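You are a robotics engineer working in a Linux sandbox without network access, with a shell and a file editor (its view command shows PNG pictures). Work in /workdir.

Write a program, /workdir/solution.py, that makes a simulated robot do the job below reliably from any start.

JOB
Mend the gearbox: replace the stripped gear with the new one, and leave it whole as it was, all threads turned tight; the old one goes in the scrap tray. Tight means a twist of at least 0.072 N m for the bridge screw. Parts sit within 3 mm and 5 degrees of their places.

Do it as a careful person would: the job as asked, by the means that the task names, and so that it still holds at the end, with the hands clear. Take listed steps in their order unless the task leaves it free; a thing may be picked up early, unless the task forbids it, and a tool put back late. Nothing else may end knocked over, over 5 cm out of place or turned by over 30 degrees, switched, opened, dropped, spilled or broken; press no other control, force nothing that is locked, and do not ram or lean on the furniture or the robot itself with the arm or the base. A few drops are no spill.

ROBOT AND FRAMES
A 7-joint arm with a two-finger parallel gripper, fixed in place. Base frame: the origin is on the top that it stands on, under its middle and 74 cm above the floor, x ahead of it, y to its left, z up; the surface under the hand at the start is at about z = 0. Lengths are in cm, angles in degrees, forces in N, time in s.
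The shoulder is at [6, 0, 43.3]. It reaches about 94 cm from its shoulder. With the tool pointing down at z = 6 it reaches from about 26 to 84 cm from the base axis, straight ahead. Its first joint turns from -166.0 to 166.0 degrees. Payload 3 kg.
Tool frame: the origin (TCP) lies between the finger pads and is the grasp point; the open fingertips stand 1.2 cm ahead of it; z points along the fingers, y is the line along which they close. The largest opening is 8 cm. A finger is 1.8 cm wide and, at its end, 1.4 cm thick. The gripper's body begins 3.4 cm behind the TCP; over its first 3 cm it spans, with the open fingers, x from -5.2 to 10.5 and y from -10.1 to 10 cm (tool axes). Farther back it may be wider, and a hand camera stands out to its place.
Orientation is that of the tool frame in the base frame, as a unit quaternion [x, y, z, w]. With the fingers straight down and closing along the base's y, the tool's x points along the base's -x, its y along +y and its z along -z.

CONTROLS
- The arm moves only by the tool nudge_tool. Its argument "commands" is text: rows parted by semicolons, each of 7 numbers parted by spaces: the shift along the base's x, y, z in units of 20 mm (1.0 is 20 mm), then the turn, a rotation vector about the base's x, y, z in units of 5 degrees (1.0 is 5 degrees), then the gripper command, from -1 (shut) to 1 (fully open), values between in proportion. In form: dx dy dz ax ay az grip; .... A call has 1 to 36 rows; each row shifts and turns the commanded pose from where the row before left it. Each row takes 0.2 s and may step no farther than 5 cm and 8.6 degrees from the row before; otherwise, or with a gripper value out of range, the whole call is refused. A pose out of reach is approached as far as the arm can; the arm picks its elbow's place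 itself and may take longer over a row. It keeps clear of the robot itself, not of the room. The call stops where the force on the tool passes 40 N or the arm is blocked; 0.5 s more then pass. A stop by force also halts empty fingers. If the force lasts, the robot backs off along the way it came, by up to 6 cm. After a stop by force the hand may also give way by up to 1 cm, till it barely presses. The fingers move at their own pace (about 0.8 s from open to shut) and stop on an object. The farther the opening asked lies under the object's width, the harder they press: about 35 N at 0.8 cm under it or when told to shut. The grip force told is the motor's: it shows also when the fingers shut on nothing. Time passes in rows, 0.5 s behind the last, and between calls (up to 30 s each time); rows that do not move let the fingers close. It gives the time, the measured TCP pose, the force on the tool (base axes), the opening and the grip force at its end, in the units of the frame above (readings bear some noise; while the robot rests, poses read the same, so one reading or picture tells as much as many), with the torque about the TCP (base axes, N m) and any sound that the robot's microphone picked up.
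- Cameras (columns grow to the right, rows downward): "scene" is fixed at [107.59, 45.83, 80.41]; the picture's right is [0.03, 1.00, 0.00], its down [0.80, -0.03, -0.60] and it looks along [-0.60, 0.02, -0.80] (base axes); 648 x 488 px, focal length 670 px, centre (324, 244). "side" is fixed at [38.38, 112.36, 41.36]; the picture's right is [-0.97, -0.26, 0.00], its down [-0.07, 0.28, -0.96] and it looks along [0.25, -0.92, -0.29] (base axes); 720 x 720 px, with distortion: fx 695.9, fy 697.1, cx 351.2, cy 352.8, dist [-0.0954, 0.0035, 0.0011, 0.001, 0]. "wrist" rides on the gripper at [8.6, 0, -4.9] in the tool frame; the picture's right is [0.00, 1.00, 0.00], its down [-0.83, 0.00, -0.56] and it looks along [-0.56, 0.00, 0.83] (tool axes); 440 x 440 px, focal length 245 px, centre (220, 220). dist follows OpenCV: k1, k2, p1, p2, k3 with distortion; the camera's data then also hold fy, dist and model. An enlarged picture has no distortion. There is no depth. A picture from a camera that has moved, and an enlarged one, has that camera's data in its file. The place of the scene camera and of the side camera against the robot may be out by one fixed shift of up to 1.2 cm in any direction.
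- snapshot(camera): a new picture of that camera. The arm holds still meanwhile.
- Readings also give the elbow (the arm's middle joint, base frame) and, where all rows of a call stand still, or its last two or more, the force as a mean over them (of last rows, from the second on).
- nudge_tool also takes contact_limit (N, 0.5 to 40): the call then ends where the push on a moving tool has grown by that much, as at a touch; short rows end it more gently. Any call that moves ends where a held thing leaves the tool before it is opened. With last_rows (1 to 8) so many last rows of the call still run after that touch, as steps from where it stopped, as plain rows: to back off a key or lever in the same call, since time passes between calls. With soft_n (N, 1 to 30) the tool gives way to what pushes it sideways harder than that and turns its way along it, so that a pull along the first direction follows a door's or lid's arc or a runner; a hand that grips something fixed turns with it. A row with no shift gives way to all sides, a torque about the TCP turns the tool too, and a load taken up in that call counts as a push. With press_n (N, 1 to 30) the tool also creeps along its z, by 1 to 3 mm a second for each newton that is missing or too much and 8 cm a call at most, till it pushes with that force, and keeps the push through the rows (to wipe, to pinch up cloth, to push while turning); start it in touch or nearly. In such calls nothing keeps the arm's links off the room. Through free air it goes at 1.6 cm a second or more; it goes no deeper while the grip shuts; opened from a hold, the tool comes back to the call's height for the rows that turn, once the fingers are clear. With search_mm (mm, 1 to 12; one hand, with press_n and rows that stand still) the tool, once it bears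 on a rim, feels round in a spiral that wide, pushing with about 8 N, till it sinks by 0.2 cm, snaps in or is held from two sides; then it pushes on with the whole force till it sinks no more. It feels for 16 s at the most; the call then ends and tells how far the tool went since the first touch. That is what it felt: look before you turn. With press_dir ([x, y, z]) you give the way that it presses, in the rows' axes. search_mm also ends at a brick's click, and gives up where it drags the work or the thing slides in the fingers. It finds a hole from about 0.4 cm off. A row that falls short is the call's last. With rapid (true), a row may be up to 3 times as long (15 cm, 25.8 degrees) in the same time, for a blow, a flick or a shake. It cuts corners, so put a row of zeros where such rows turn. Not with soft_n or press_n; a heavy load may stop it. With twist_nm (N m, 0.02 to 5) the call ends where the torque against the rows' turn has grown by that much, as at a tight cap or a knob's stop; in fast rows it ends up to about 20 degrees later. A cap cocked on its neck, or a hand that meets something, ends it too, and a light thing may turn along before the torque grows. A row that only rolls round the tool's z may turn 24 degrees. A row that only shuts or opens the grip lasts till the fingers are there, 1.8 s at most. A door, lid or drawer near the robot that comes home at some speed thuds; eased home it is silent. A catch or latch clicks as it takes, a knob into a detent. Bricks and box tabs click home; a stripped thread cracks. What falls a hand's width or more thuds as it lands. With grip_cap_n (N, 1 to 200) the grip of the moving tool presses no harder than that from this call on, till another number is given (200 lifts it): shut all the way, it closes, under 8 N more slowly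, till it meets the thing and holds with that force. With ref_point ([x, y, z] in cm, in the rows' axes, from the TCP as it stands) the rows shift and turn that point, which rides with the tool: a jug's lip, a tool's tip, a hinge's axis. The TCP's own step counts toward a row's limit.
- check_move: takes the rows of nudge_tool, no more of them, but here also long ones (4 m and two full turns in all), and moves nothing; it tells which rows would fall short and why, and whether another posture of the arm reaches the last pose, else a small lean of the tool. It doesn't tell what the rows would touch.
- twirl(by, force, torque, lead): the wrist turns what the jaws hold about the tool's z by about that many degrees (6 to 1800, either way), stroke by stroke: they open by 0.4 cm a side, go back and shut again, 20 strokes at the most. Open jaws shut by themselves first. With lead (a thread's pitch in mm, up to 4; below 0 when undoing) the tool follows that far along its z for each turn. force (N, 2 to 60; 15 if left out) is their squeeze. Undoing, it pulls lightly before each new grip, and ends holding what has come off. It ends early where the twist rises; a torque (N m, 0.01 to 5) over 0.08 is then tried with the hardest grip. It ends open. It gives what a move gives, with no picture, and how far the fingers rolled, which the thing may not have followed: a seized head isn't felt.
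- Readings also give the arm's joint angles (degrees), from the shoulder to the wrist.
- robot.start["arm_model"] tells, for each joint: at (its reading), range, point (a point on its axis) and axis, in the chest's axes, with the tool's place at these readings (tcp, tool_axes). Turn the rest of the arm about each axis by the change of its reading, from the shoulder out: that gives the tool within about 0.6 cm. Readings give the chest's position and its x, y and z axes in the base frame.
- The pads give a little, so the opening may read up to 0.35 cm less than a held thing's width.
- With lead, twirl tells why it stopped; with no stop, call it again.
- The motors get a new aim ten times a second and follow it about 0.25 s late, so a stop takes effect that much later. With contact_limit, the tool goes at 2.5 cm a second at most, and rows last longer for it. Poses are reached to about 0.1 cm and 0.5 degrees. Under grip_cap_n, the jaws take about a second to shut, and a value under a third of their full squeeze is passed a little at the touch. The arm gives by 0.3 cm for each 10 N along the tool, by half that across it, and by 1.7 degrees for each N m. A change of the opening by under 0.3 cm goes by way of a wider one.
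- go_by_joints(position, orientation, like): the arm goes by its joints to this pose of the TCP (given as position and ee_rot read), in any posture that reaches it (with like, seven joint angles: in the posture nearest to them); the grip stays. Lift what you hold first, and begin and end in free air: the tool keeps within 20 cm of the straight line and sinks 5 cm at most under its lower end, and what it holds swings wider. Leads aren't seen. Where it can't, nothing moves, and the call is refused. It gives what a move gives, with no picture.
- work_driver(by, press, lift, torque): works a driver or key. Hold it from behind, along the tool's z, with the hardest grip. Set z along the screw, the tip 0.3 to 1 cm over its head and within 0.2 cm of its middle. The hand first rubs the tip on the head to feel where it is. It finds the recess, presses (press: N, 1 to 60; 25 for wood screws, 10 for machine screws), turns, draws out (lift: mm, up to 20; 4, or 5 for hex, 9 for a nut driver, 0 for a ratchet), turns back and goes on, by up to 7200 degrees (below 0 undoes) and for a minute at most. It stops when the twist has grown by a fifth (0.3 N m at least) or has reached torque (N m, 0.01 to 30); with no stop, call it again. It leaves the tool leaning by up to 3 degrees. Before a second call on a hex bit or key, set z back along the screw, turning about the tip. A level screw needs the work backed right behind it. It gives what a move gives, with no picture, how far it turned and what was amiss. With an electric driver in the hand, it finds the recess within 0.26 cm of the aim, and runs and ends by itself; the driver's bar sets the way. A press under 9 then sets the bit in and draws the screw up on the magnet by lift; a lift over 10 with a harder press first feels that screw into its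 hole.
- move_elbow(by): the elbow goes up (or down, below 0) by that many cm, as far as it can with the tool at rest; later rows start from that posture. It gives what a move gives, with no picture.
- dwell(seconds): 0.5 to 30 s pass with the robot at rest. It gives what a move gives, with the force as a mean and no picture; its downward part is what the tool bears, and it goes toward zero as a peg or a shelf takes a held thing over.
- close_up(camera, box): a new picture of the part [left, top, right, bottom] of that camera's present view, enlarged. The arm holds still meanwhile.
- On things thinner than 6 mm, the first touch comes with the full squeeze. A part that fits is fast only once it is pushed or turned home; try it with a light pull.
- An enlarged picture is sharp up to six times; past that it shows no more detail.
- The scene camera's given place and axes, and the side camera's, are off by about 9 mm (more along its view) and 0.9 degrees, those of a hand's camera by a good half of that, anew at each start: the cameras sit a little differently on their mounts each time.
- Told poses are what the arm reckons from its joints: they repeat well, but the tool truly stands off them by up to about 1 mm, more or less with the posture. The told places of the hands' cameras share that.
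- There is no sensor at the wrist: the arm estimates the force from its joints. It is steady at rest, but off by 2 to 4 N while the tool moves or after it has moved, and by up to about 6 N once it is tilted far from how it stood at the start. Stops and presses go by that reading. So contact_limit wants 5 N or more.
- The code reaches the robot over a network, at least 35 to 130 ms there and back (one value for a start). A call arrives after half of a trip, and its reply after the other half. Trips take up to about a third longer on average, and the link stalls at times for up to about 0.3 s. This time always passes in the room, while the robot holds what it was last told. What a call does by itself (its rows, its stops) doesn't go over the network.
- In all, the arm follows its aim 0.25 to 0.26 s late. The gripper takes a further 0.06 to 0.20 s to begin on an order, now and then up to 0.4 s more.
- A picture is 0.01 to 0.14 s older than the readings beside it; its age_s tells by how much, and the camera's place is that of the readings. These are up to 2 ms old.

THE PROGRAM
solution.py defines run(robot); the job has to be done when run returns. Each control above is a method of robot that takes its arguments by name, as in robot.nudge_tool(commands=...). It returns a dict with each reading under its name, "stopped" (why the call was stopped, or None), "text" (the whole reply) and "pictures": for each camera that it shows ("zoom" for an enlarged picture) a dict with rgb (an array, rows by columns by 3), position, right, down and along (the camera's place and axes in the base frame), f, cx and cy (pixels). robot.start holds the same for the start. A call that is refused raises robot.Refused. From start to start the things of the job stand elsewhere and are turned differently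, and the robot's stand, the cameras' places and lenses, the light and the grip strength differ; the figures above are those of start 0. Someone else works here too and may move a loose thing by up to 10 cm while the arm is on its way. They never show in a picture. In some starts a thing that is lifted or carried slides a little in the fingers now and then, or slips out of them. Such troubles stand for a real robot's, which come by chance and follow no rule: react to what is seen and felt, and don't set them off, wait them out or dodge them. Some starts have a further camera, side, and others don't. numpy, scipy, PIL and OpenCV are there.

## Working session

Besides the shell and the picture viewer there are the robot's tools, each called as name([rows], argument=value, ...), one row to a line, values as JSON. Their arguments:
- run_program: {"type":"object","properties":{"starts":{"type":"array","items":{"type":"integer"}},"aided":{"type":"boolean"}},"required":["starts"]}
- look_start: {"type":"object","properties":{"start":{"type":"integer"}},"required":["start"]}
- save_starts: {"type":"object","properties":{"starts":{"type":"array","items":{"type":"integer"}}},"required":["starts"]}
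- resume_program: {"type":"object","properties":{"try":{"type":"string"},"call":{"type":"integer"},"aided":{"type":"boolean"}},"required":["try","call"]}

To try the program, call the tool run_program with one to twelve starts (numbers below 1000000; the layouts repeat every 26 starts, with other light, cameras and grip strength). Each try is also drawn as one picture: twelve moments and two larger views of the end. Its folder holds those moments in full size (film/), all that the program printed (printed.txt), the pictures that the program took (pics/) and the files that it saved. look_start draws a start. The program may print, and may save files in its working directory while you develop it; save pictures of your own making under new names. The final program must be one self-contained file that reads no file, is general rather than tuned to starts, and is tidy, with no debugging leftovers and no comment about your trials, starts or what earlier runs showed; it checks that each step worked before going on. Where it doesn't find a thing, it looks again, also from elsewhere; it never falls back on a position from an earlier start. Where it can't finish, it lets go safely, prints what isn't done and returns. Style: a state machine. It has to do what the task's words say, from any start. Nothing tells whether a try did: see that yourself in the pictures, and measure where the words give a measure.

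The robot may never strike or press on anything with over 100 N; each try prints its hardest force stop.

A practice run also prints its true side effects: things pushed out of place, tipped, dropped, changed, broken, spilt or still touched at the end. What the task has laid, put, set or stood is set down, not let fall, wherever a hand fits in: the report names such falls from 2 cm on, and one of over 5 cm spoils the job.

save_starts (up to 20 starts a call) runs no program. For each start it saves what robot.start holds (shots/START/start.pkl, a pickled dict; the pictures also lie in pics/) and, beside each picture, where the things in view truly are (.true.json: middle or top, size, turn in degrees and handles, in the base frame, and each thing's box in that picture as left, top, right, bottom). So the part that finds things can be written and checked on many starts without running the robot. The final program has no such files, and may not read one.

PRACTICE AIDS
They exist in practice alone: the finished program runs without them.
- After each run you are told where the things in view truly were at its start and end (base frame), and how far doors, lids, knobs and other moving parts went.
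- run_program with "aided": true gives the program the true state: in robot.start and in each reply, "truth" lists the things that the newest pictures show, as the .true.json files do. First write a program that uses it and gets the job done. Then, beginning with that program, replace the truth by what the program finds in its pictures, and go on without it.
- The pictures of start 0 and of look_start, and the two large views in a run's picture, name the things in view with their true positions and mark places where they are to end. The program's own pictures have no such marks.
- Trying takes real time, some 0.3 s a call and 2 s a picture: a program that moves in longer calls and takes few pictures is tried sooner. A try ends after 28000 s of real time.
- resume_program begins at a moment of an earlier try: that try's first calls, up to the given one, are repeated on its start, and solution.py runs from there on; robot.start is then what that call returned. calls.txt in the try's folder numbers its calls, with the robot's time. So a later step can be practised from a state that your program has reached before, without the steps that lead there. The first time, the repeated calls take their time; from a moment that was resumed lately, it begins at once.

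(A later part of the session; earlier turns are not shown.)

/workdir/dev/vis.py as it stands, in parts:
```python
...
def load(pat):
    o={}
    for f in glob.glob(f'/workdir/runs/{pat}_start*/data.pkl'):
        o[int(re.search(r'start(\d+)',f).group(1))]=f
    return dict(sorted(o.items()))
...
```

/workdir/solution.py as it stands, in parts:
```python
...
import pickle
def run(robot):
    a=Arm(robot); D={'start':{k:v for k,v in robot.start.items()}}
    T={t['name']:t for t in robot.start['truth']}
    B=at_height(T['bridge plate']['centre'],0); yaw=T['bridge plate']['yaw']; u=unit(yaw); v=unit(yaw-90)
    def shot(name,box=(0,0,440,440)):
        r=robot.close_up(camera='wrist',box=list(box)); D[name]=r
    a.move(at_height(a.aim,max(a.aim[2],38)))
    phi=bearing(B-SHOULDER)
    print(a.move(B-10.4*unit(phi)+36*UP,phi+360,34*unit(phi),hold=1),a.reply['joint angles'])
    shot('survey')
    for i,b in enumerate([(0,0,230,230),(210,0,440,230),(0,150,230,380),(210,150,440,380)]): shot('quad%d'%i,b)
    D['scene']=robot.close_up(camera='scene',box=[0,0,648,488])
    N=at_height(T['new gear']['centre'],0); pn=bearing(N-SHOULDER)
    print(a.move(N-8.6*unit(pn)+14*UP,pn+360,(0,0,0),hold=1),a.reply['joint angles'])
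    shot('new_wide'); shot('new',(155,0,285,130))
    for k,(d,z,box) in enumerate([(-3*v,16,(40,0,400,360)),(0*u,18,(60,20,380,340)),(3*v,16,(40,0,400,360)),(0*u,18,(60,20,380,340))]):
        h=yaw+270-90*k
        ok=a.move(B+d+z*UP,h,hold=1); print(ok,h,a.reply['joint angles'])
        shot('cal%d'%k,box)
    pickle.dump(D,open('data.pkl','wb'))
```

View /workdir/dev/m1.png

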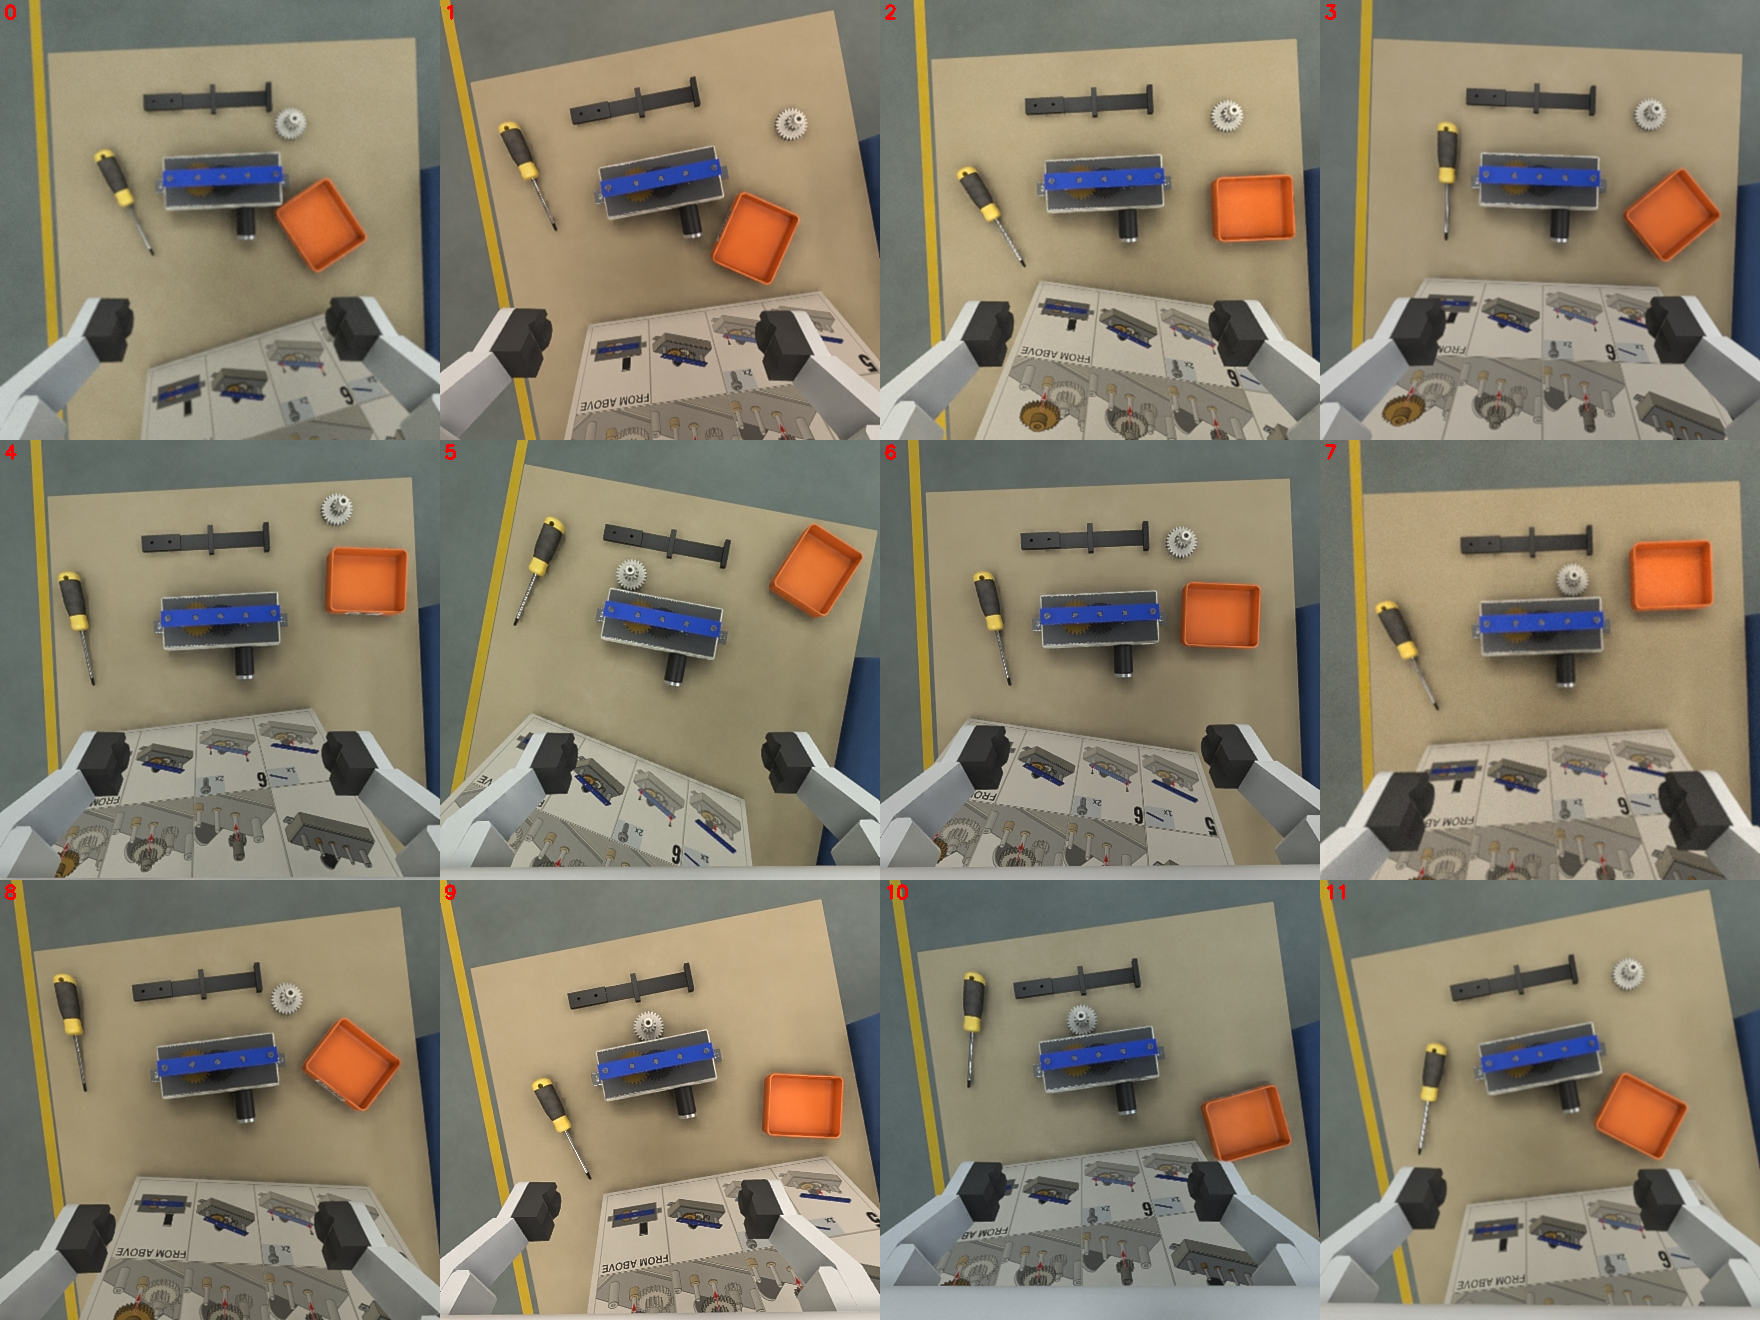

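View /workdir/dev/m2.png

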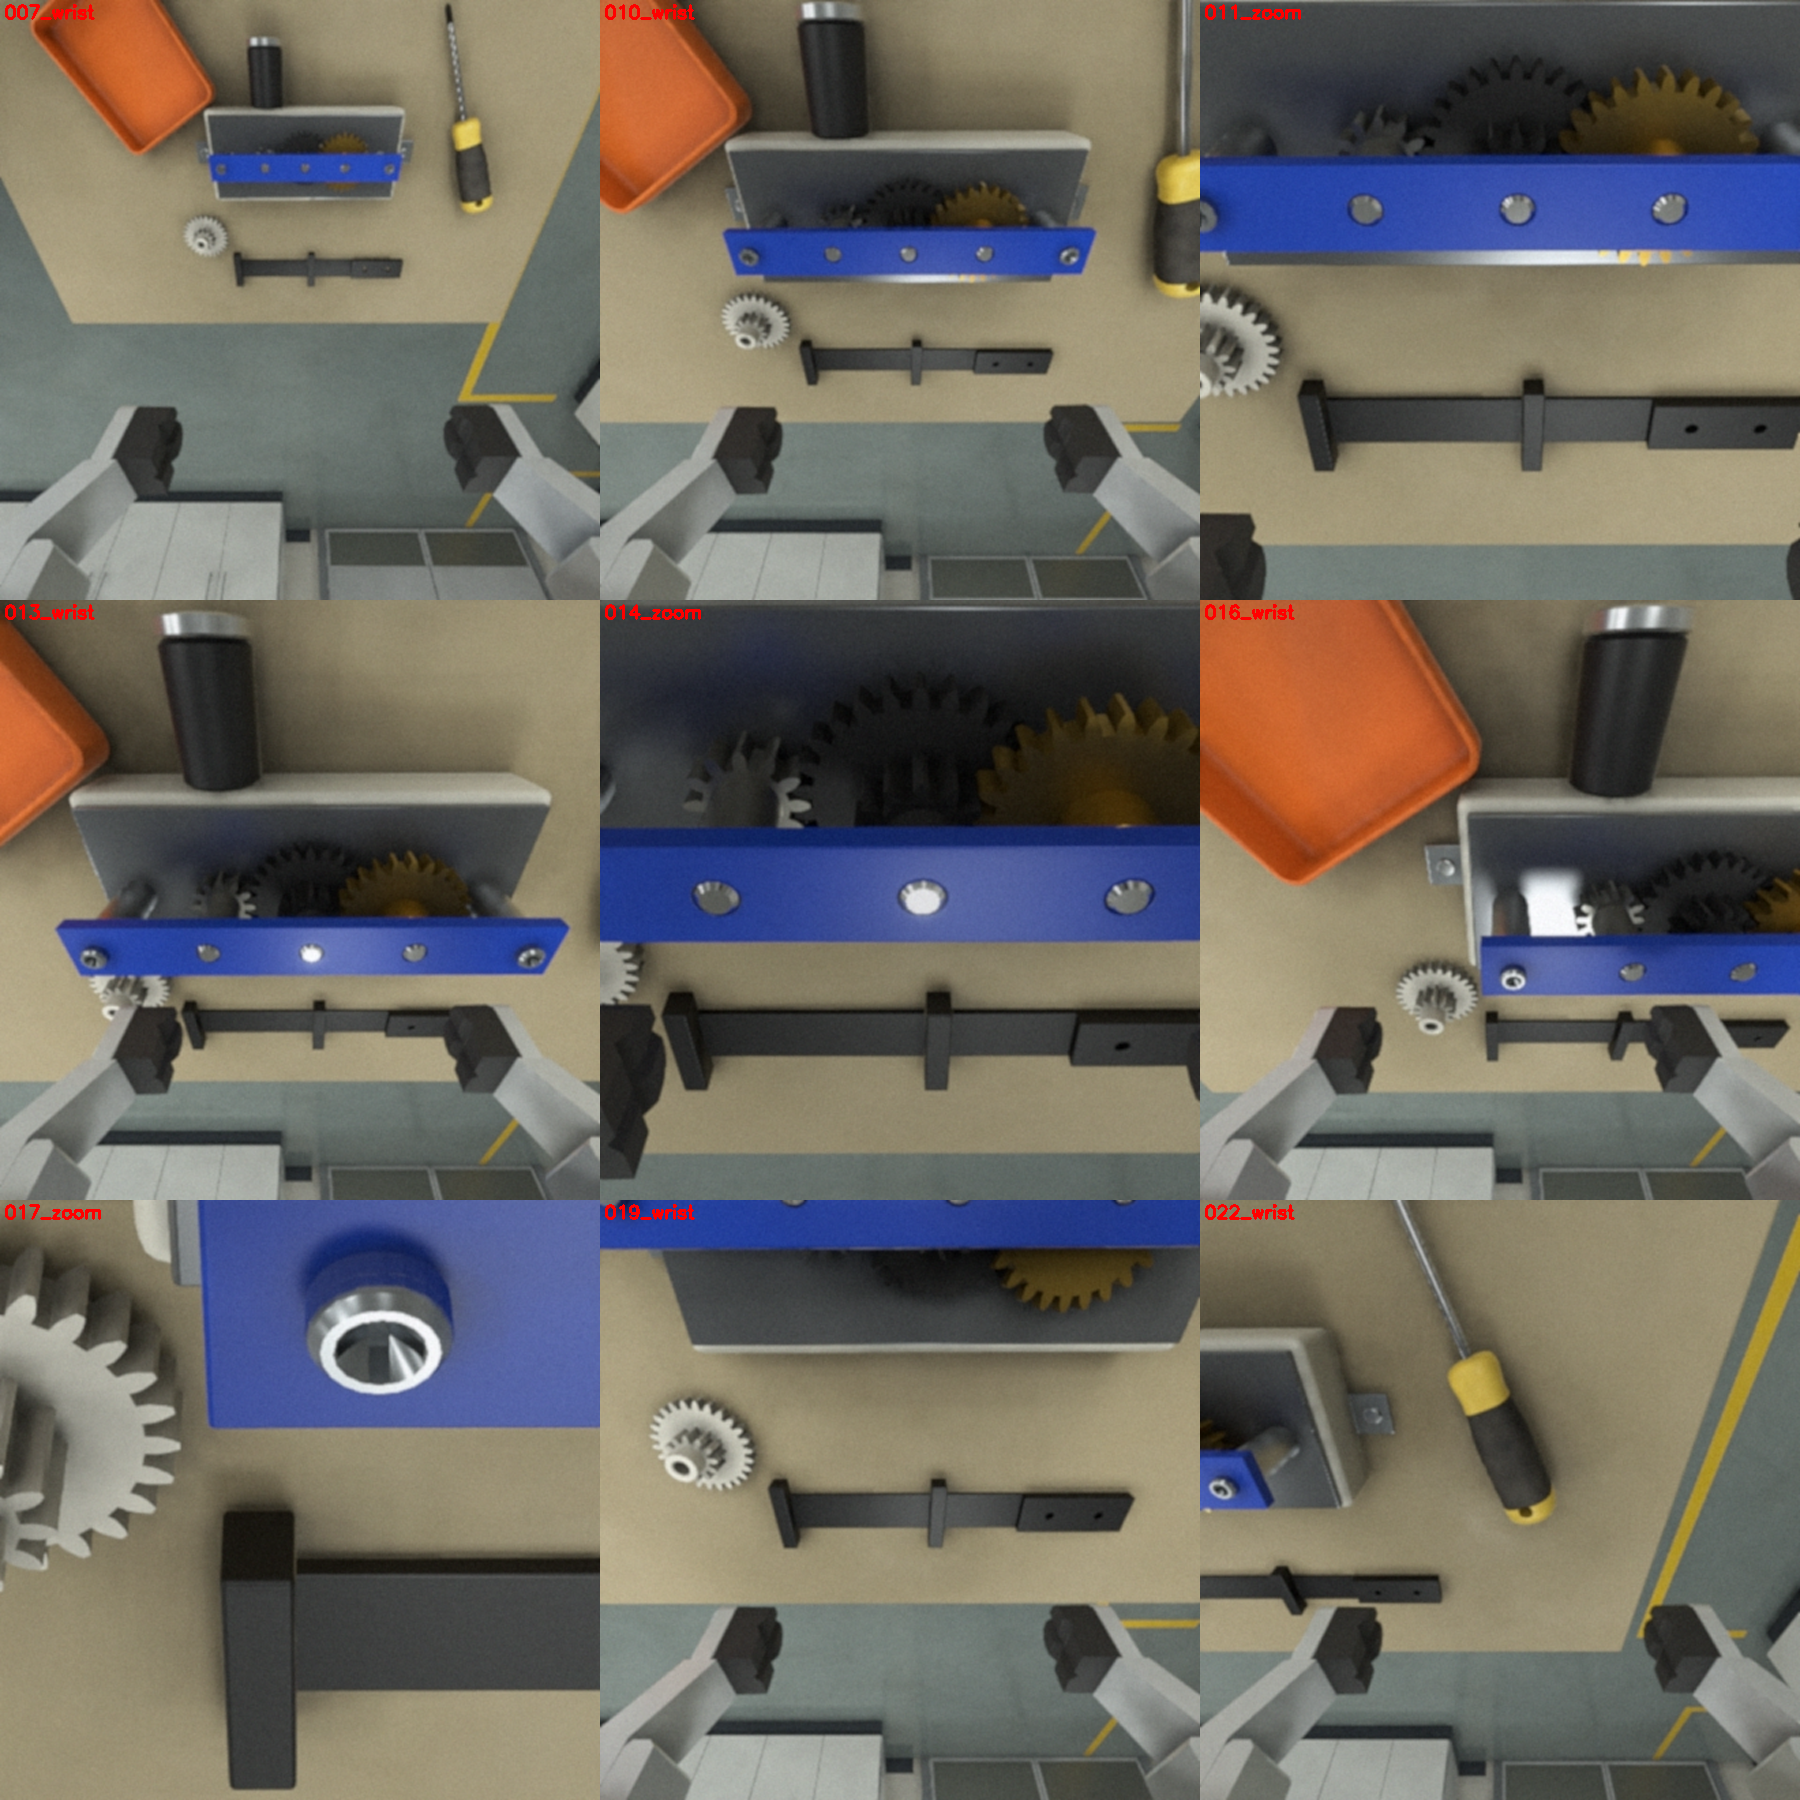

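```bash
cd /workdir; sed -i "s/^def run(robot):/def run(robot):\n    print=lambda *a:None/" solution.py; python3 - <<'E'
import json,numpy as np
c=json.load(open('runs/003_start0/pics/001_zoom.json'))
import cv2; im=cv2.imread('runs/003_start0/pics/001_zoom.png'); k=im.shape[1]/520
def bp(u,v,z):
    d=np.array(c['along'])+np.array(c['right'])*(u*k-c['cx'])/c['f']+np.array(c['down'])*(v*k-c['cy'])/c['f']; p=np.array(c['position']); return p+d*(z-p[2])/d[2]
n=np.array([np.cos(np.radians(60)),np.sin(np.radians(60)),0]); C=np.array([36.4,15.6,0])
for u,v,z in [(100,57,26.5),(519,105,26.5),(5,320,0),(410,463,0),(497,393,0)]:
    p=bp(u,v,z); print(p.round(1),'normal coordinate',round((p-C)@n,1))
E
```

```text
[53.5 -4.9 26.5] normal coordinate -9.3
[15.3 17.4 26.5] normal coordinate -9.0
[60.5 11.2  0. ] normal coordinate 8.2
[22.8 32.5  0. ] normal coordinate 7.8
[13.3 16.9  0. ] normal coordinate -10.5
```

run_program(starts=[12,13,14,15,16,17,18,19,20,21,22,23], aided=true)

```text
start 12: the program ran to its end; ended at 22 s after 19 calls; force stops 0; side effects: none; picture: runs/028_start12/film.png
truly, at the start (base frame, cm): steel pinion middle [56.4, 48.2, 5.8], turned 135.0 degrees; new gear middle [56.6, 59.1, 1.6], turned -32.0 degrees; brass gear middle [51.1, 53.6, 6.3], turned 135.0 degrees; bridge plate middle [53.7, 50.9, 7.7], turned 135.0 degrees; bridge screw middle [59.3, 45.3, 7.6], turned 135.0 degrees; bridge screw middle [48.2, 56.5, 7.6], turned 135.0 degrees; stripped gear middle [53.6, 50.8, 5.8], turned 135.0 degrees; scrap top [70.4, 38.2, 0.4], turned 70.0 degrees; leaflet middle [31.4, 25.5, 13.3], turned 138.0 degrees
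truly, at the end (base frame, cm): steel pinion middle [56.4, 48.2, 5.8], turned 135.0 degrees; new gear middle [56.6, 59.1, 1.6], turned -32.0 degrees; brass gear middle [51.1, 53.6, 6.3], turned 135.0 degrees; bridge plate middle [53.7, 50.9, 7.7], turned 135.0 degrees; bridge screw middle [59.3, 45.3, 7.6], turned 135.0 degrees; bridge screw middle [48.2, 56.5, 7.6], turned 135.0 degrees; stripped gear middle [53.6, 50.8, 5.8], turned 135.0 degrees; scrap top [70.4, 38.2, 0.4], turned 70.0 degrees; cross screwdriver middle [46.6, 68.4, 1.5], turned -132.0 degrees; scrap tray middle [70.4, 38.2, 1.4], turned 70.0 degrees; leaflet middle [31.4, 25.5, 13.3], turned 138.0 degrees

start 13: the program ran to its end; ended at 22 s after 19 calls; force stops 0; side effects: none; picture: runs/028_start13/film.png
truly, at the start (base frame, cm): steel pinion middle [60.0, 44.7, 5.8], turned 135.0 degrees; new gear middle [59.9, 56.9, 1.6], turned 86.0 degrees; brass gear middle [54.6, 50.1, 6.3], turned 135.0 degrees; bridge plate middle [57.3, 47.4, 7.7], turned 135.0 degrees; bridge screw middle [62.9, 41.8, 7.6], turned 135.0 degrees; bridge screw middle [51.7, 53.0, 7.6], turned 135.0 degrees; stripped gear middle [57.1, 47.2, 5.8], turned 135.0 degrees; scrap top [75.4, 30.4, 0.4], turned 158.0 degrees; leaflet middle [41.6, 22.7, 13.3], turned 152.0 degrees; cross screwdriver middle [48.1, 58.5, 1.5], turned -130.0 degrees
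truly, at the end (base frame, cm): steel pinion middle [60.0, 44.7, 5.8], turned 135.0 degrees; new gear middle [59.9, 56.9, 1.6], turned 86.0 degrees; brass gear middle [54.6, 50.1, 6.3], turned 135.0 degrees; bridge plate middle [57.3, 47.4, 7.7], turned 135.0 degrees; bridge screw middle [62.9, 41.8, 7.6], turned 135.0 degrees; bridge screw middle [51.7, 53.0, 7.6], turned 135.0 degrees; stripped gear middle [57.1, 47.2, 5.8], turned 135.0 degrees; scrap top [75.4, 30.4, 0.4], turned 158.0 degrees; cross screwdriver middle [48.1, 58.5, 1.5], turned -130.0 degrees; leaflet middle [41.6, 22.7, 13.3], turned 152.0 degrees; scrap tray middle [75.4, 30.4, 1.4], turned 158.0 degrees

start 14: the program ran to its end; ended at 23 s after 19 calls; force stops 0; side effects: none; picture: runs/028_start14/film.png
truly, at the start (base frame, cm): steel pinion middle [56.4, 41.2, 5.8], turned 135.0 degrees; new gear middle [40.4, 40.8, 1.6], turned -136.0 degrees; brass gear middle [51.1, 46.5, 6.3], turned 135.0 degrees; bridge plate middle [53.7, 43.8, 7.7], turned 135.0 degrees; bridge screw middle [59.3, 38.3, 7.6], turned 135.0 degrees; bridge screw middle [48.2, 49.4, 7.6], turned 135.0 degrees; stripped gear middle [53.6, 43.7, 5.8], turned 135.0 degrees; scrap top [62.3, 23.9, 0.4], turned 128.0 degrees; label roll middle [60.1, -17.7, 13.5], turned 135.0 degrees; leaflet middle [29.1, 20.0, 13.3], turned 142.0 degrees; scrap tray middle [62.3, 23.9, 1.4], turned 128.0 degrees
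truly, at the end (base frame, cm): steel pinion middle [56.4, 41.2, 5.8], turned 135.0 degrees; new gear middle [40.4, 40.8, 1.6], turned -136.0 degrees; brass gear middle [51.1, 46.5, 6.3], turned 135.0 degrees; bridge plate middle [53.7, 43.8, 7.7], turned 135.0 degrees; bridge screw middle [59.3, 38.3, 7.6], turned 135.0 degrees; bridge screw middle [48.2, 49.4, 7.6], turned 135.0 degrees; stripped gear middle [53.6, 43.7, 5.8], turned 135.0 degrees; scrap top [62.3, 23.9, 0.4], turned 128.0 degrees; scrap tray middle [62.3, 23.9, 1.4], turned 128.0 degrees; cross screwdriver middle [45.3, 69.3, 1.5], turned -145.0 degrees; leaflet middle [29.1, 20.0, 13.3], turned 142.0 degrees

start 15: the program ran to its end; ended at 24 s after 19 calls; force stops 0; side effects: none; picture: runs/028_start15/film.png
truly, at the start (base frame, cm): steel pinion middle [10.8, 64.0, 5.8], turned 180.0 degrees; new gear middle [17.0, 71.6, 1.6], turned 37.0 degrees; brass gear middle [3.2, 64.0, 6.3], turned 180.0 degrees; bridge plate middle [7.0, 64.0, 7.7], turned 180.0 degrees; bridge screw middle [14.9, 64.0, 7.6], turned -180.0 degrees; bridge screw middle [-0.9, 64.0, 7.6], turned -180.0 degrees; stripped gear middle [7.0, 63.8, 5.8], turned 180.0 degrees; scrap top [30.8, 72.0, 0.4], turned 112.0 degrees; leaflet middle [9.4, 40.5, 13.3], turned -173.0 degrees
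truly, at the end (base frame, cm): steel pinion middle [10.8, 64.0, 5.8], turned 180.0 degrees; new gear middle [17.0, 71.6, 1.6], turned 37.0 degrees; brass gear middle [3.2, 64.0, 6.3], turned 180.0 degrees; bridge plate middle [7.0, 64.0, 7.7], turned 180.0 degrees; bridge screw middle [14.9, 64.0, 7.6], turned -180.0 degrees; bridge screw middle [-0.9, 64.0, 7.6], turned -180.0 degrees; stripped gear middle [7.0, 63.8, 5.8], turned 180.0 degrees; scrap top [30.8, 72.0, 0.4], turned 112.0 degrees; leaflet middle [9.4, 40.5, 13.3], turned -173.0 degrees; cross screwdriver middle [-14.7, 75.3, 1.5], turned -66.0 degrees; scrap tray middle [30.8, 72.0, 1.4], turned 112.0 degrees

start 16: the program ran to its end; ended at 23 s after 19 calls; force stops 0; side effects: none; picture: runs/028_start16/film.png
truly, at the start (base frame, cm): steel pinion middle [60.0, 37.6, 5.8], turned 135.0 degrees; new gear middle [67.9, 41.0, 1.6], turned -65.0 degrees; brass gear middle [54.6, 43.0, 6.3], turned 135.0 degrees; bridge plate middle [57.3, 40.3, 7.7], turned 135.0 degrees; bridge screw middle [51.7, 45.9, 7.6], turned 135.0 degrees; stripped gear middle [57.1, 40.1, 5.8], turned 135.0 degrees; scrap top [77.8, 24.2, 0.4], turned 132.0 degrees; cross screwdriver middle [37.9, 51.7, 1.5], turned -159.0 degrees
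truly, at the end (base frame, cm): steel pinion middle [60.0, 37.6, 5.8], turned 135.0 degrees; new gear middle [67.9, 41.0, 1.6], turned -65.0 degrees; brass gear middle [54.6, 43.0, 6.3], turned 135.0 degrees; bridge plate middle [57.3, 40.3, 7.7], turned 135.0 degrees; bridge screw middle [62.9, 34.7, 7.6], turned 135.0 degrees; bridge screw middle [51.7, 45.9, 7.6], turned 135.0 degrees; stripped gear middle [57.1, 40.1, 5.8], turned 135.0 degrees; scrap top [77.8, 24.2, 0.4], turned 132.0 degrees; cross screwdriver middle [37.9, 51.7, 1.5], turned -159.0 degrees; scrap tray middle [77.8, 24.2, 1.4], turned 132.0 degrees; leaflet middle [41.4, 11.8, 13.3], turned 127.0 degrees

start 17: the program ran to its end; ended at 24 s after 19 calls; force stops 0; side effects: none; picture: runs/028_start17/film.png
truly, at the start (base frame, cm): steel pinion middle [56.4, 41.2, 5.8], turned 135.0 degrees; new gear middle [74.4, 38.6, 1.6], turned 174.0 degrees; brass gear middle [51.1, 46.5, 6.3], turned 135.0 degrees; bridge plate middle [53.7, 43.8, 7.7], turned 135.0 degrees; bridge screw middle [59.3, 38.3, 7.6], turned 135.0 degrees; bridge screw middle [48.2, 49.4, 7.6], turned 135.0 degrees; stripped gear middle [53.6, 43.7, 5.8], turned 135.0 degrees; scrap top [72.2, 23.2, 0.4], turned 140.0 degrees; label roll middle [60.1, -17.7, 13.5], turned 135.0 degrees; leaflet middle [38.2, 22.8, 13.3], turned 134.0 degrees; label printer lid middle [35.4, -44.5, 23.8], turned to -0.0 degrees (shut 0.0, open 100.0)
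truly, at the end (base frame, cm): steel pinion middle [56.4, 41.2, 5.8], turned 135.0 degrees; new gear middle [74.4, 38.6, 1.6], turned 174.0 degrees; brass gear middle [51.1, 46.5, 6.3], turned 135.0 degrees; bridge plate middle [53.7, 43.8, 7.7], turned 135.0 degrees; bridge screw middle [59.3, 38.3, 7.6], turned 135.0 degrees; bridge screw middle [48.2, 49.4, 7.6], turned 135.0 degrees; stripped gear middle [53.6, 43.7, 5.8], turned 135.0 degrees; scrap top [72.2, 23.2, 0.4], turned 140.0 degrees; leaflet middle [38.2, 22.8, 13.3], turned 134.0 degrees; cross screwdriver middle [43.7, 65.3, 1.5], turned -126.0 degrees; scrap tray middle [72.2, 23.2, 1.4], turned 140.0 degrees
truly, parts that move: label printer lid turns from 0 (shut) to 100 (open) degrees: -0 at the start, -0 to -0 on the way, -0 at the end

start 18: the program ran to its end; ended at 23 s after 19 calls; force stops 0; side effects: none; picture: runs/028_start18/film.png
truly, at the start (base frame, cm): steel pinion middle [60.0, 44.7, 5.8], turned 135.0 degrees; new gear middle [68.5, 46.8, 1.6], turned 55.0 degrees; brass gear middle [54.6, 50.1, 6.3], turned 135.0 degrees; bridge plate middle [57.3, 47.4, 7.7], turned 135.0 degrees; bridge screw middle [62.9, 41.8, 7.6], turned 135.0 degrees; bridge screw middle [51.7, 53.0, 7.6], turned 135.0 degrees; stripped gear middle [57.1, 47.2, 5.8], turned 135.0 degrees; scrap top [74.2, 29.8, 0.4], turned 166.0 degrees; leaflet middle [36.2, 26.6, 13.3], turned 117.0 degrees; cross screwdriver middle [45.8, 59.0, 1.5], turned -123.0 degrees
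truly, at the end (base frame, cm): steel pinion middle [60.0, 44.7, 5.8], turned 135.0 degrees; new gear middle [68.5, 46.8, 1.6], turned 55.0 degrees; brass gear middle [54.6, 50.1, 6.3], turned 135.0 degrees; bridge plate middle [57.3, 47.4, 7.7], turned 135.0 degrees; bridge screw middle [62.9, 41.8, 7.6], turned 135.0 degrees; bridge screw middle [51.7, 53.0, 7.6], turned 135.0 degrees; stripped gear middle [57.1, 47.2, 5.8], turned 135.0 degrees; scrap top [74.2, 29.8, 0.4], turned 166.0 degrees; cross screwdriver middle [45.8, 59.0, 1.5], turned -123.0 degrees; scrap tray middle [74.2, 29.8, 1.4], turned 166.0 degrees; leaflet middle [36.2, 26.6, 13.3], turned 117.0 degrees

start 19: the program ran to its end; ended at 23 s after 19 calls; force stops 0; side effects: none; picture: runs/028_start19/film.png
truly, at the start (base frame, cm): steel pinion middle [52.9, 30.5, 5.8], turned 135.0 degrees; new gear middle [73.6, 28.1, 1.6], turned -46.0 degrees; brass gear middle [47.5, 35.9, 6.3], turned 135.0 degrees; bridge plate middle [50.2, 33.2, 7.7], turned 135.0 degrees; bridge screw middle [55.8, 27.6, 7.6], turned 135.0 degrees; bridge screw middle [44.6, 38.8, 7.6], turned 135.0 degrees; stripped gear middle [50.0, 33.1, 5.8], turned 135.0 degrees; scrap top [63.8, 16.0, 0.4], turned 134.0 degrees; leaflet middle [36.0, 9.0, 13.3], turned 149.0 degrees; scrap tray middle [63.8, 16.0, 1.4], turned 134.0 degrees; cross screwdriver middle [37.9, 52.3, 1.5], turned -132.0 degrees
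truly, at the end (base frame, cm): steel pinion middle [52.9, 30.5, 5.8], turned 135.0 degrees; new gear middle [73.6, 28.1, 1.6], turned -46.0 degrees; brass gear middle [47.5, 35.9, 6.3], turned 135.0 degrees; bridge plate middle [50.2, 33.2, 7.7], turned 135.0 degrees; bridge screw middle [55.8, 27.6, 7.6], turned 135.0 degrees; bridge screw middle [44.6, 38.8, 7.6], turned 135.0 degrees; stripped gear middle [50.0, 33.1, 5.8], turned 135.0 degrees; scrap top [63.8, 16.0, 0.4], turned 134.0 degrees; scrap tray middle [63.8, 16.0, 1.4], turned 134.0 degrees; cross screwdriver middle [37.9, 52.3, 1.5], turned -132.0 degrees; leaflet middle [36.0, 9.0, 13.3], turned 149.0 degrees

start 20: the program ran to its end; ended at 22 s after 19 calls; force stops 0; side effects: none; picture: runs/028_start20/film.png
truly, at the start (base frame, cm): steel pinion middle [56.4, 27.0, 5.8], turned 135.0 degrees; new gear middle [62.1, 31.9, 1.6], turned -142.0 degrees; brass gear middle [51.1, 32.4, 6.3], turned 135.0 degrees; bridge plate middle [53.7, 29.7, 7.7], turned 135.0 degrees; bridge screw middle [59.3, 24.1, 7.6], turned 135.0 degrees; bridge screw middle [48.2, 35.3, 7.6], turned 135.0 degrees; stripped gear middle [53.6, 29.5, 5.8], turned 135.0 degrees; scrap top [66.8, 12.1, 0.4], turned 120.0 degrees; leaflet middle [39.0, 7.3, 13.3], turned 142.0 degrees; scrap tray middle [66.8, 12.1, 1.4], turned 120.0 degrees; cross screwdriver middle [42.3, 46.1, 1.5], turned -132.0 degrees
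truly, at the end (base frame, cm): steel pinion middle [56.4, 27.0, 5.8], turned 135.0 degrees; new gear middle [62.1, 31.9, 1.6], turned -142.0 degrees; brass gear middle [51.1, 32.4, 6.3], turned 135.0 degrees; bridge plate middle [53.7, 29.7, 7.7], turned 135.0 degrees; bridge screw middle [59.3, 24.1, 7.6], turned 135.0 degrees; bridge screw middle [48.2, 35.3, 7.6], turned 135.0 degrees; stripped gear middle [53.6, 29.5, 5.8], turned 135.0 degrees; scrap top [66.8, 12.1, 0.4], turned 120.0 degrees; cross screwdriver middle [42.3, 46.1, 1.5], turned -132.0 degrees; leaflet middle [39.0, 7.3, 13.3], turned 142.0 degrees; scrap tray middle [66.8, 12.1, 1.4], turned 120.0 degrees

start 21: the program ran to its end; ended at 23 s after 19 calls; force stops 0; side effects: none; picture: runs/028_start21/film.png
truly, at the start (base frame, cm): steel pinion middle [60.0, 30.5, 5.8], turned 135.0 degrees; new gear middle [78.1, 14.1, 1.6], turned 3.0 degrees; brass gear middle [54.6, 35.9, 6.3], turned 135.0 degrees; bridge plate middle [57.3, 33.2, 7.7], turned 135.0 degrees; bridge screw middle [62.9, 27.6, 7.6], turned 135.0 degrees; bridge screw middle [51.7, 38.8, 7.6], turned 135.0 degrees; stripped gear middle [57.1, 33.1, 5.8], turned 135.0 degrees; scrap top [77.9, 31.5, 0.4], turned 49.0 degrees; leaflet middle [39.1, 10.4, 13.3], turned 126.0 degrees
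truly, at the end (base frame, cm): steel pinion middle [60.0, 30.5, 5.8], turned 135.0 degrees; new gear middle [78.1, 14.1, 1.6], turned 3.0 degrees; brass gear middle [54.6, 35.9, 6.3], turned 135.0 degrees; bridge plate middle [57.3, 33.2, 7.7], turned 135.0 degrees; bridge screw middle [62.9, 27.6, 7.6], turned 135.0 degrees; bridge screw middle [51.7, 38.8, 7.6], turned 135.0 degrees; stripped gear middle [57.1, 33.1, 5.8], turned 135.0 degrees; scrap top [77.9, 31.5, 0.4], turned 49.0 degrees; scrap tray middle [77.9, 31.5, 1.4], turned 49.0 degrees; cross screwdriver middle [44.7, 51.3, 1.5], turned -119.0 degrees; leaflet middle [39.1, 10.4, 13.3], turned 126.0 degrees

start 22: the program ran to its end; ended at 22 s after 19 calls; force stops 0; side effects: none; picture: runs/028_start22/film.png
truly, at the start (base frame, cm): steel pinion middle [67.0, 37.6, 5.8], turned 135.0 degrees; new gear middle [77.8, 38.1, 1.6], turned -162.0 degrees; brass gear middle [61.7, 43.0, 6.3], turned 135.0 degrees; bridge plate middle [64.3, 40.3, 7.7], turned 135.0 degrees; bridge screw middle [69.9, 34.7, 7.6], turned 135.0 degrees; bridge screw middle [58.8, 45.9, 7.6], turned 135.0 degrees; stripped gear middle [64.2, 40.1, 5.8], turned 135.0 degrees; scrap top [78.5, 19.1, 0.4], turned 111.0 degrees; leaflet middle [43.6, 18.1, 13.3], turned 129.0 degrees
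truly, at the end (base frame, cm): steel pinion middle [67.0, 37.6, 5.8], turned 135.0 degrees; new gear middle [77.8, 38.1, 1.6], turned -162.0 degrees; brass gear middle [61.7, 43.0, 6.3], turned 135.0 degrees; bridge plate middle [64.3, 40.3, 7.7], turned 135.0 degrees; bridge screw middle [69.9, 34.7, 7.6], turned 135.0 degrees; bridge screw middle [58.8, 45.9, 7.6], turned 135.0 degrees; stripped gear middle [64.2, 40.1, 5.8], turned 135.0 degrees; scrap top [78.5, 19.1, 0.4], turned 111.0 degrees; cross screwdriver middle [49.6, 54.1, 1.5], turned -148.0 degrees; scrap tray middle [78.5, 19.1, 1.4], turned 111.0 degrees; leaflet middle [43.6, 18.1, 13.3], turned 129.0 degrees

start 23: the program ran to its end; ended at 23 s after 19 calls; force stops 0; side effects: none; picture: runs/028_start23/film.png
truly, at the start (base frame, cm): steel pinion middle [60.0, 30.5, 5.8], turned 135.0 degrees; new gear middle [75.8, 31.4, 1.6], turned -172.0 degrees; brass gear middle [54.6, 35.9, 6.3], turned 135.0 degrees; bridge plate middle [57.3, 33.2, 7.7], turned 135.0 degrees; bridge screw middle [62.9, 27.6, 7.6], turned 135.0 degrees; bridge screw middle [51.7, 38.8, 7.6], turned 135.0 degrees; stripped gear middle [57.1, 33.1, 5.8], turned 135.0 degrees; scrap top [74.6, 11.3, 0.4], turned 135.0 degrees; cross screwdriver middle [43.7, 49.5, 1.5], turned -138.0 degrees; leaflet middle [41.4, 9.4, 13.3], turned 153.0 degrees
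truly, at the end (base frame, cm): steel pinion middle [60.0, 30.5, 5.8], turned 135.0 degrees; new gear middle [75.8, 31.4, 1.6], turned -172.0 degrees; brass gear middle [54.6, 35.9, 6.3], turned 135.0 degrees; bridge plate middle [57.3, 33.2, 7.7], turned 135.0 degrees; bridge screw middle [62.9, 27.6, 7.6], turned 135.0 degrees; bridge screw middle [51.7, 38.8, 7.6], turned 135.0 degrees; stripped gear middle [57.1, 33.1, 5.8], turned 135.0 degrees; scrap top [74.6, 11.3, 0.4], turned 135.0 degrees; cross screwdriver middle [43.7, 49.5, 1.5], turned -138.0 degrees; leaflet middle [41.4, 9.4, 13.3], turned 153.0 degrees; scrap tray middle [74.6, 11.3, 1.4], turned 135.0 degrees
```

run_program(starts=[24,25], aided=true)

```text
start 24: the program ran to its end; ended at 25 s after 19 calls; force stops 0; side effects: none; picture: runs/029_start24/film.png
truly, at the start (base frame, cm): steel pinion middle [60.0, 44.7, 5.8], turned 135.0 degrees; new gear middle [79.9, 35.3, 1.6], turned 33.0 degrees; brass gear middle [54.6, 50.1, 6.3], turned 135.0 degrees; bridge plate middle [57.3, 47.4, 7.7], turned 135.0 degrees; bridge screw middle [62.9, 41.8, 7.6], turned 135.0 degrees; bridge screw middle [51.7, 53.0, 7.6], turned 135.0 degrees; stripped gear middle [57.1, 47.2, 5.8], turned 135.0 degrees; scrap top [67.7, 26.0, 0.4], turned 41.0 degrees
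truly, at the end (base frame, cm): steel pinion middle [60.0, 44.7, 5.8], turned 135.0 degrees; new gear middle [79.9, 35.3, 1.6], turned 33.0 degrees; brass gear middle [54.6, 50.1, 6.3], turned 135.0 degrees; bridge plate middle [57.3, 47.4, 7.7], turned 135.0 degrees; bridge screw middle [62.9, 41.8, 7.6], turned 135.0 degrees; bridge screw middle [51.7, 53.0, 7.6], turned 135.0 degrees; stripped gear middle [57.1, 47.2, 5.8], turned 135.0 degrees; scrap top [67.7, 26.0, 0.4], turned 41.0 degrees; cross screwdriver middle [53.2, 68.1, 1.5], turned -120.0 degrees; scrap tray middle [67.7, 26.0, 1.4], turned 41.0 degrees; leaflet middle [40.7, 22.4, 13.3], turned 138.0 degrees

start 25: the program ran to its end; ended at 21 s after 19 calls; force stops 0; side effects: none; picture: runs/029_start25/film.png
truly, at the start (base frame, cm): steel pinion middle [60.0, 30.5, 5.8], turned 135.0 degrees; new gear middle [68.9, 32.3, 1.6], turned -97.0 degrees; brass gear middle [54.6, 35.9, 6.3], turned 135.0 degrees; bridge plate middle [57.3, 33.2, 7.7], turned 135.0 degrees; bridge screw middle [62.9, 27.6, 7.6], turned 135.0 degrees; bridge screw middle [51.7, 38.8, 7.6], turned 135.0 degrees; stripped gear middle [57.1, 33.1, 5.8], turned 135.0 degrees; scrap top [73.0, 15.4, 0.4], turned 88.0 degrees; leaflet middle [35.1, 14.2, 13.3], turned 133.0 degrees; scrap tray middle [73.0, 15.4, 1.4], turned 88.0 degrees; label roll middle [63.6, -28.3, 13.5], turned 135.0 degrees
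truly, at the end (base frame, cm): steel pinion middle [60.0, 30.5, 5.8], turned 135.0 degrees; new gear middle [68.9, 32.3, 1.6], turned -97.0 degrees; brass gear middle [54.6, 35.9, 6.3], turned 135.0 degrees; bridge plate middle [57.3, 33.2, 7.7], turned 135.0 degrees; bridge screw middle [62.9, 27.6, 7.6], turned 135.0 degrees; bridge screw middle [51.7, 38.8, 7.6], turned 135.0 degrees; stripped gear middle [57.1, 33.1, 5.8], turned 135.0 degrees; scrap top [73.0, 15.4, 0.4], turned 88.0 degrees; cross screwdriver middle [43.3, 50.7, 1.5], turned -155.0 degrees; scrap tray middle [73.0, 15.4, 1.4], turned 88.0 degrees; leaflet middle [35.1, 14.2, 13.3], turned 133.0 degrees
```

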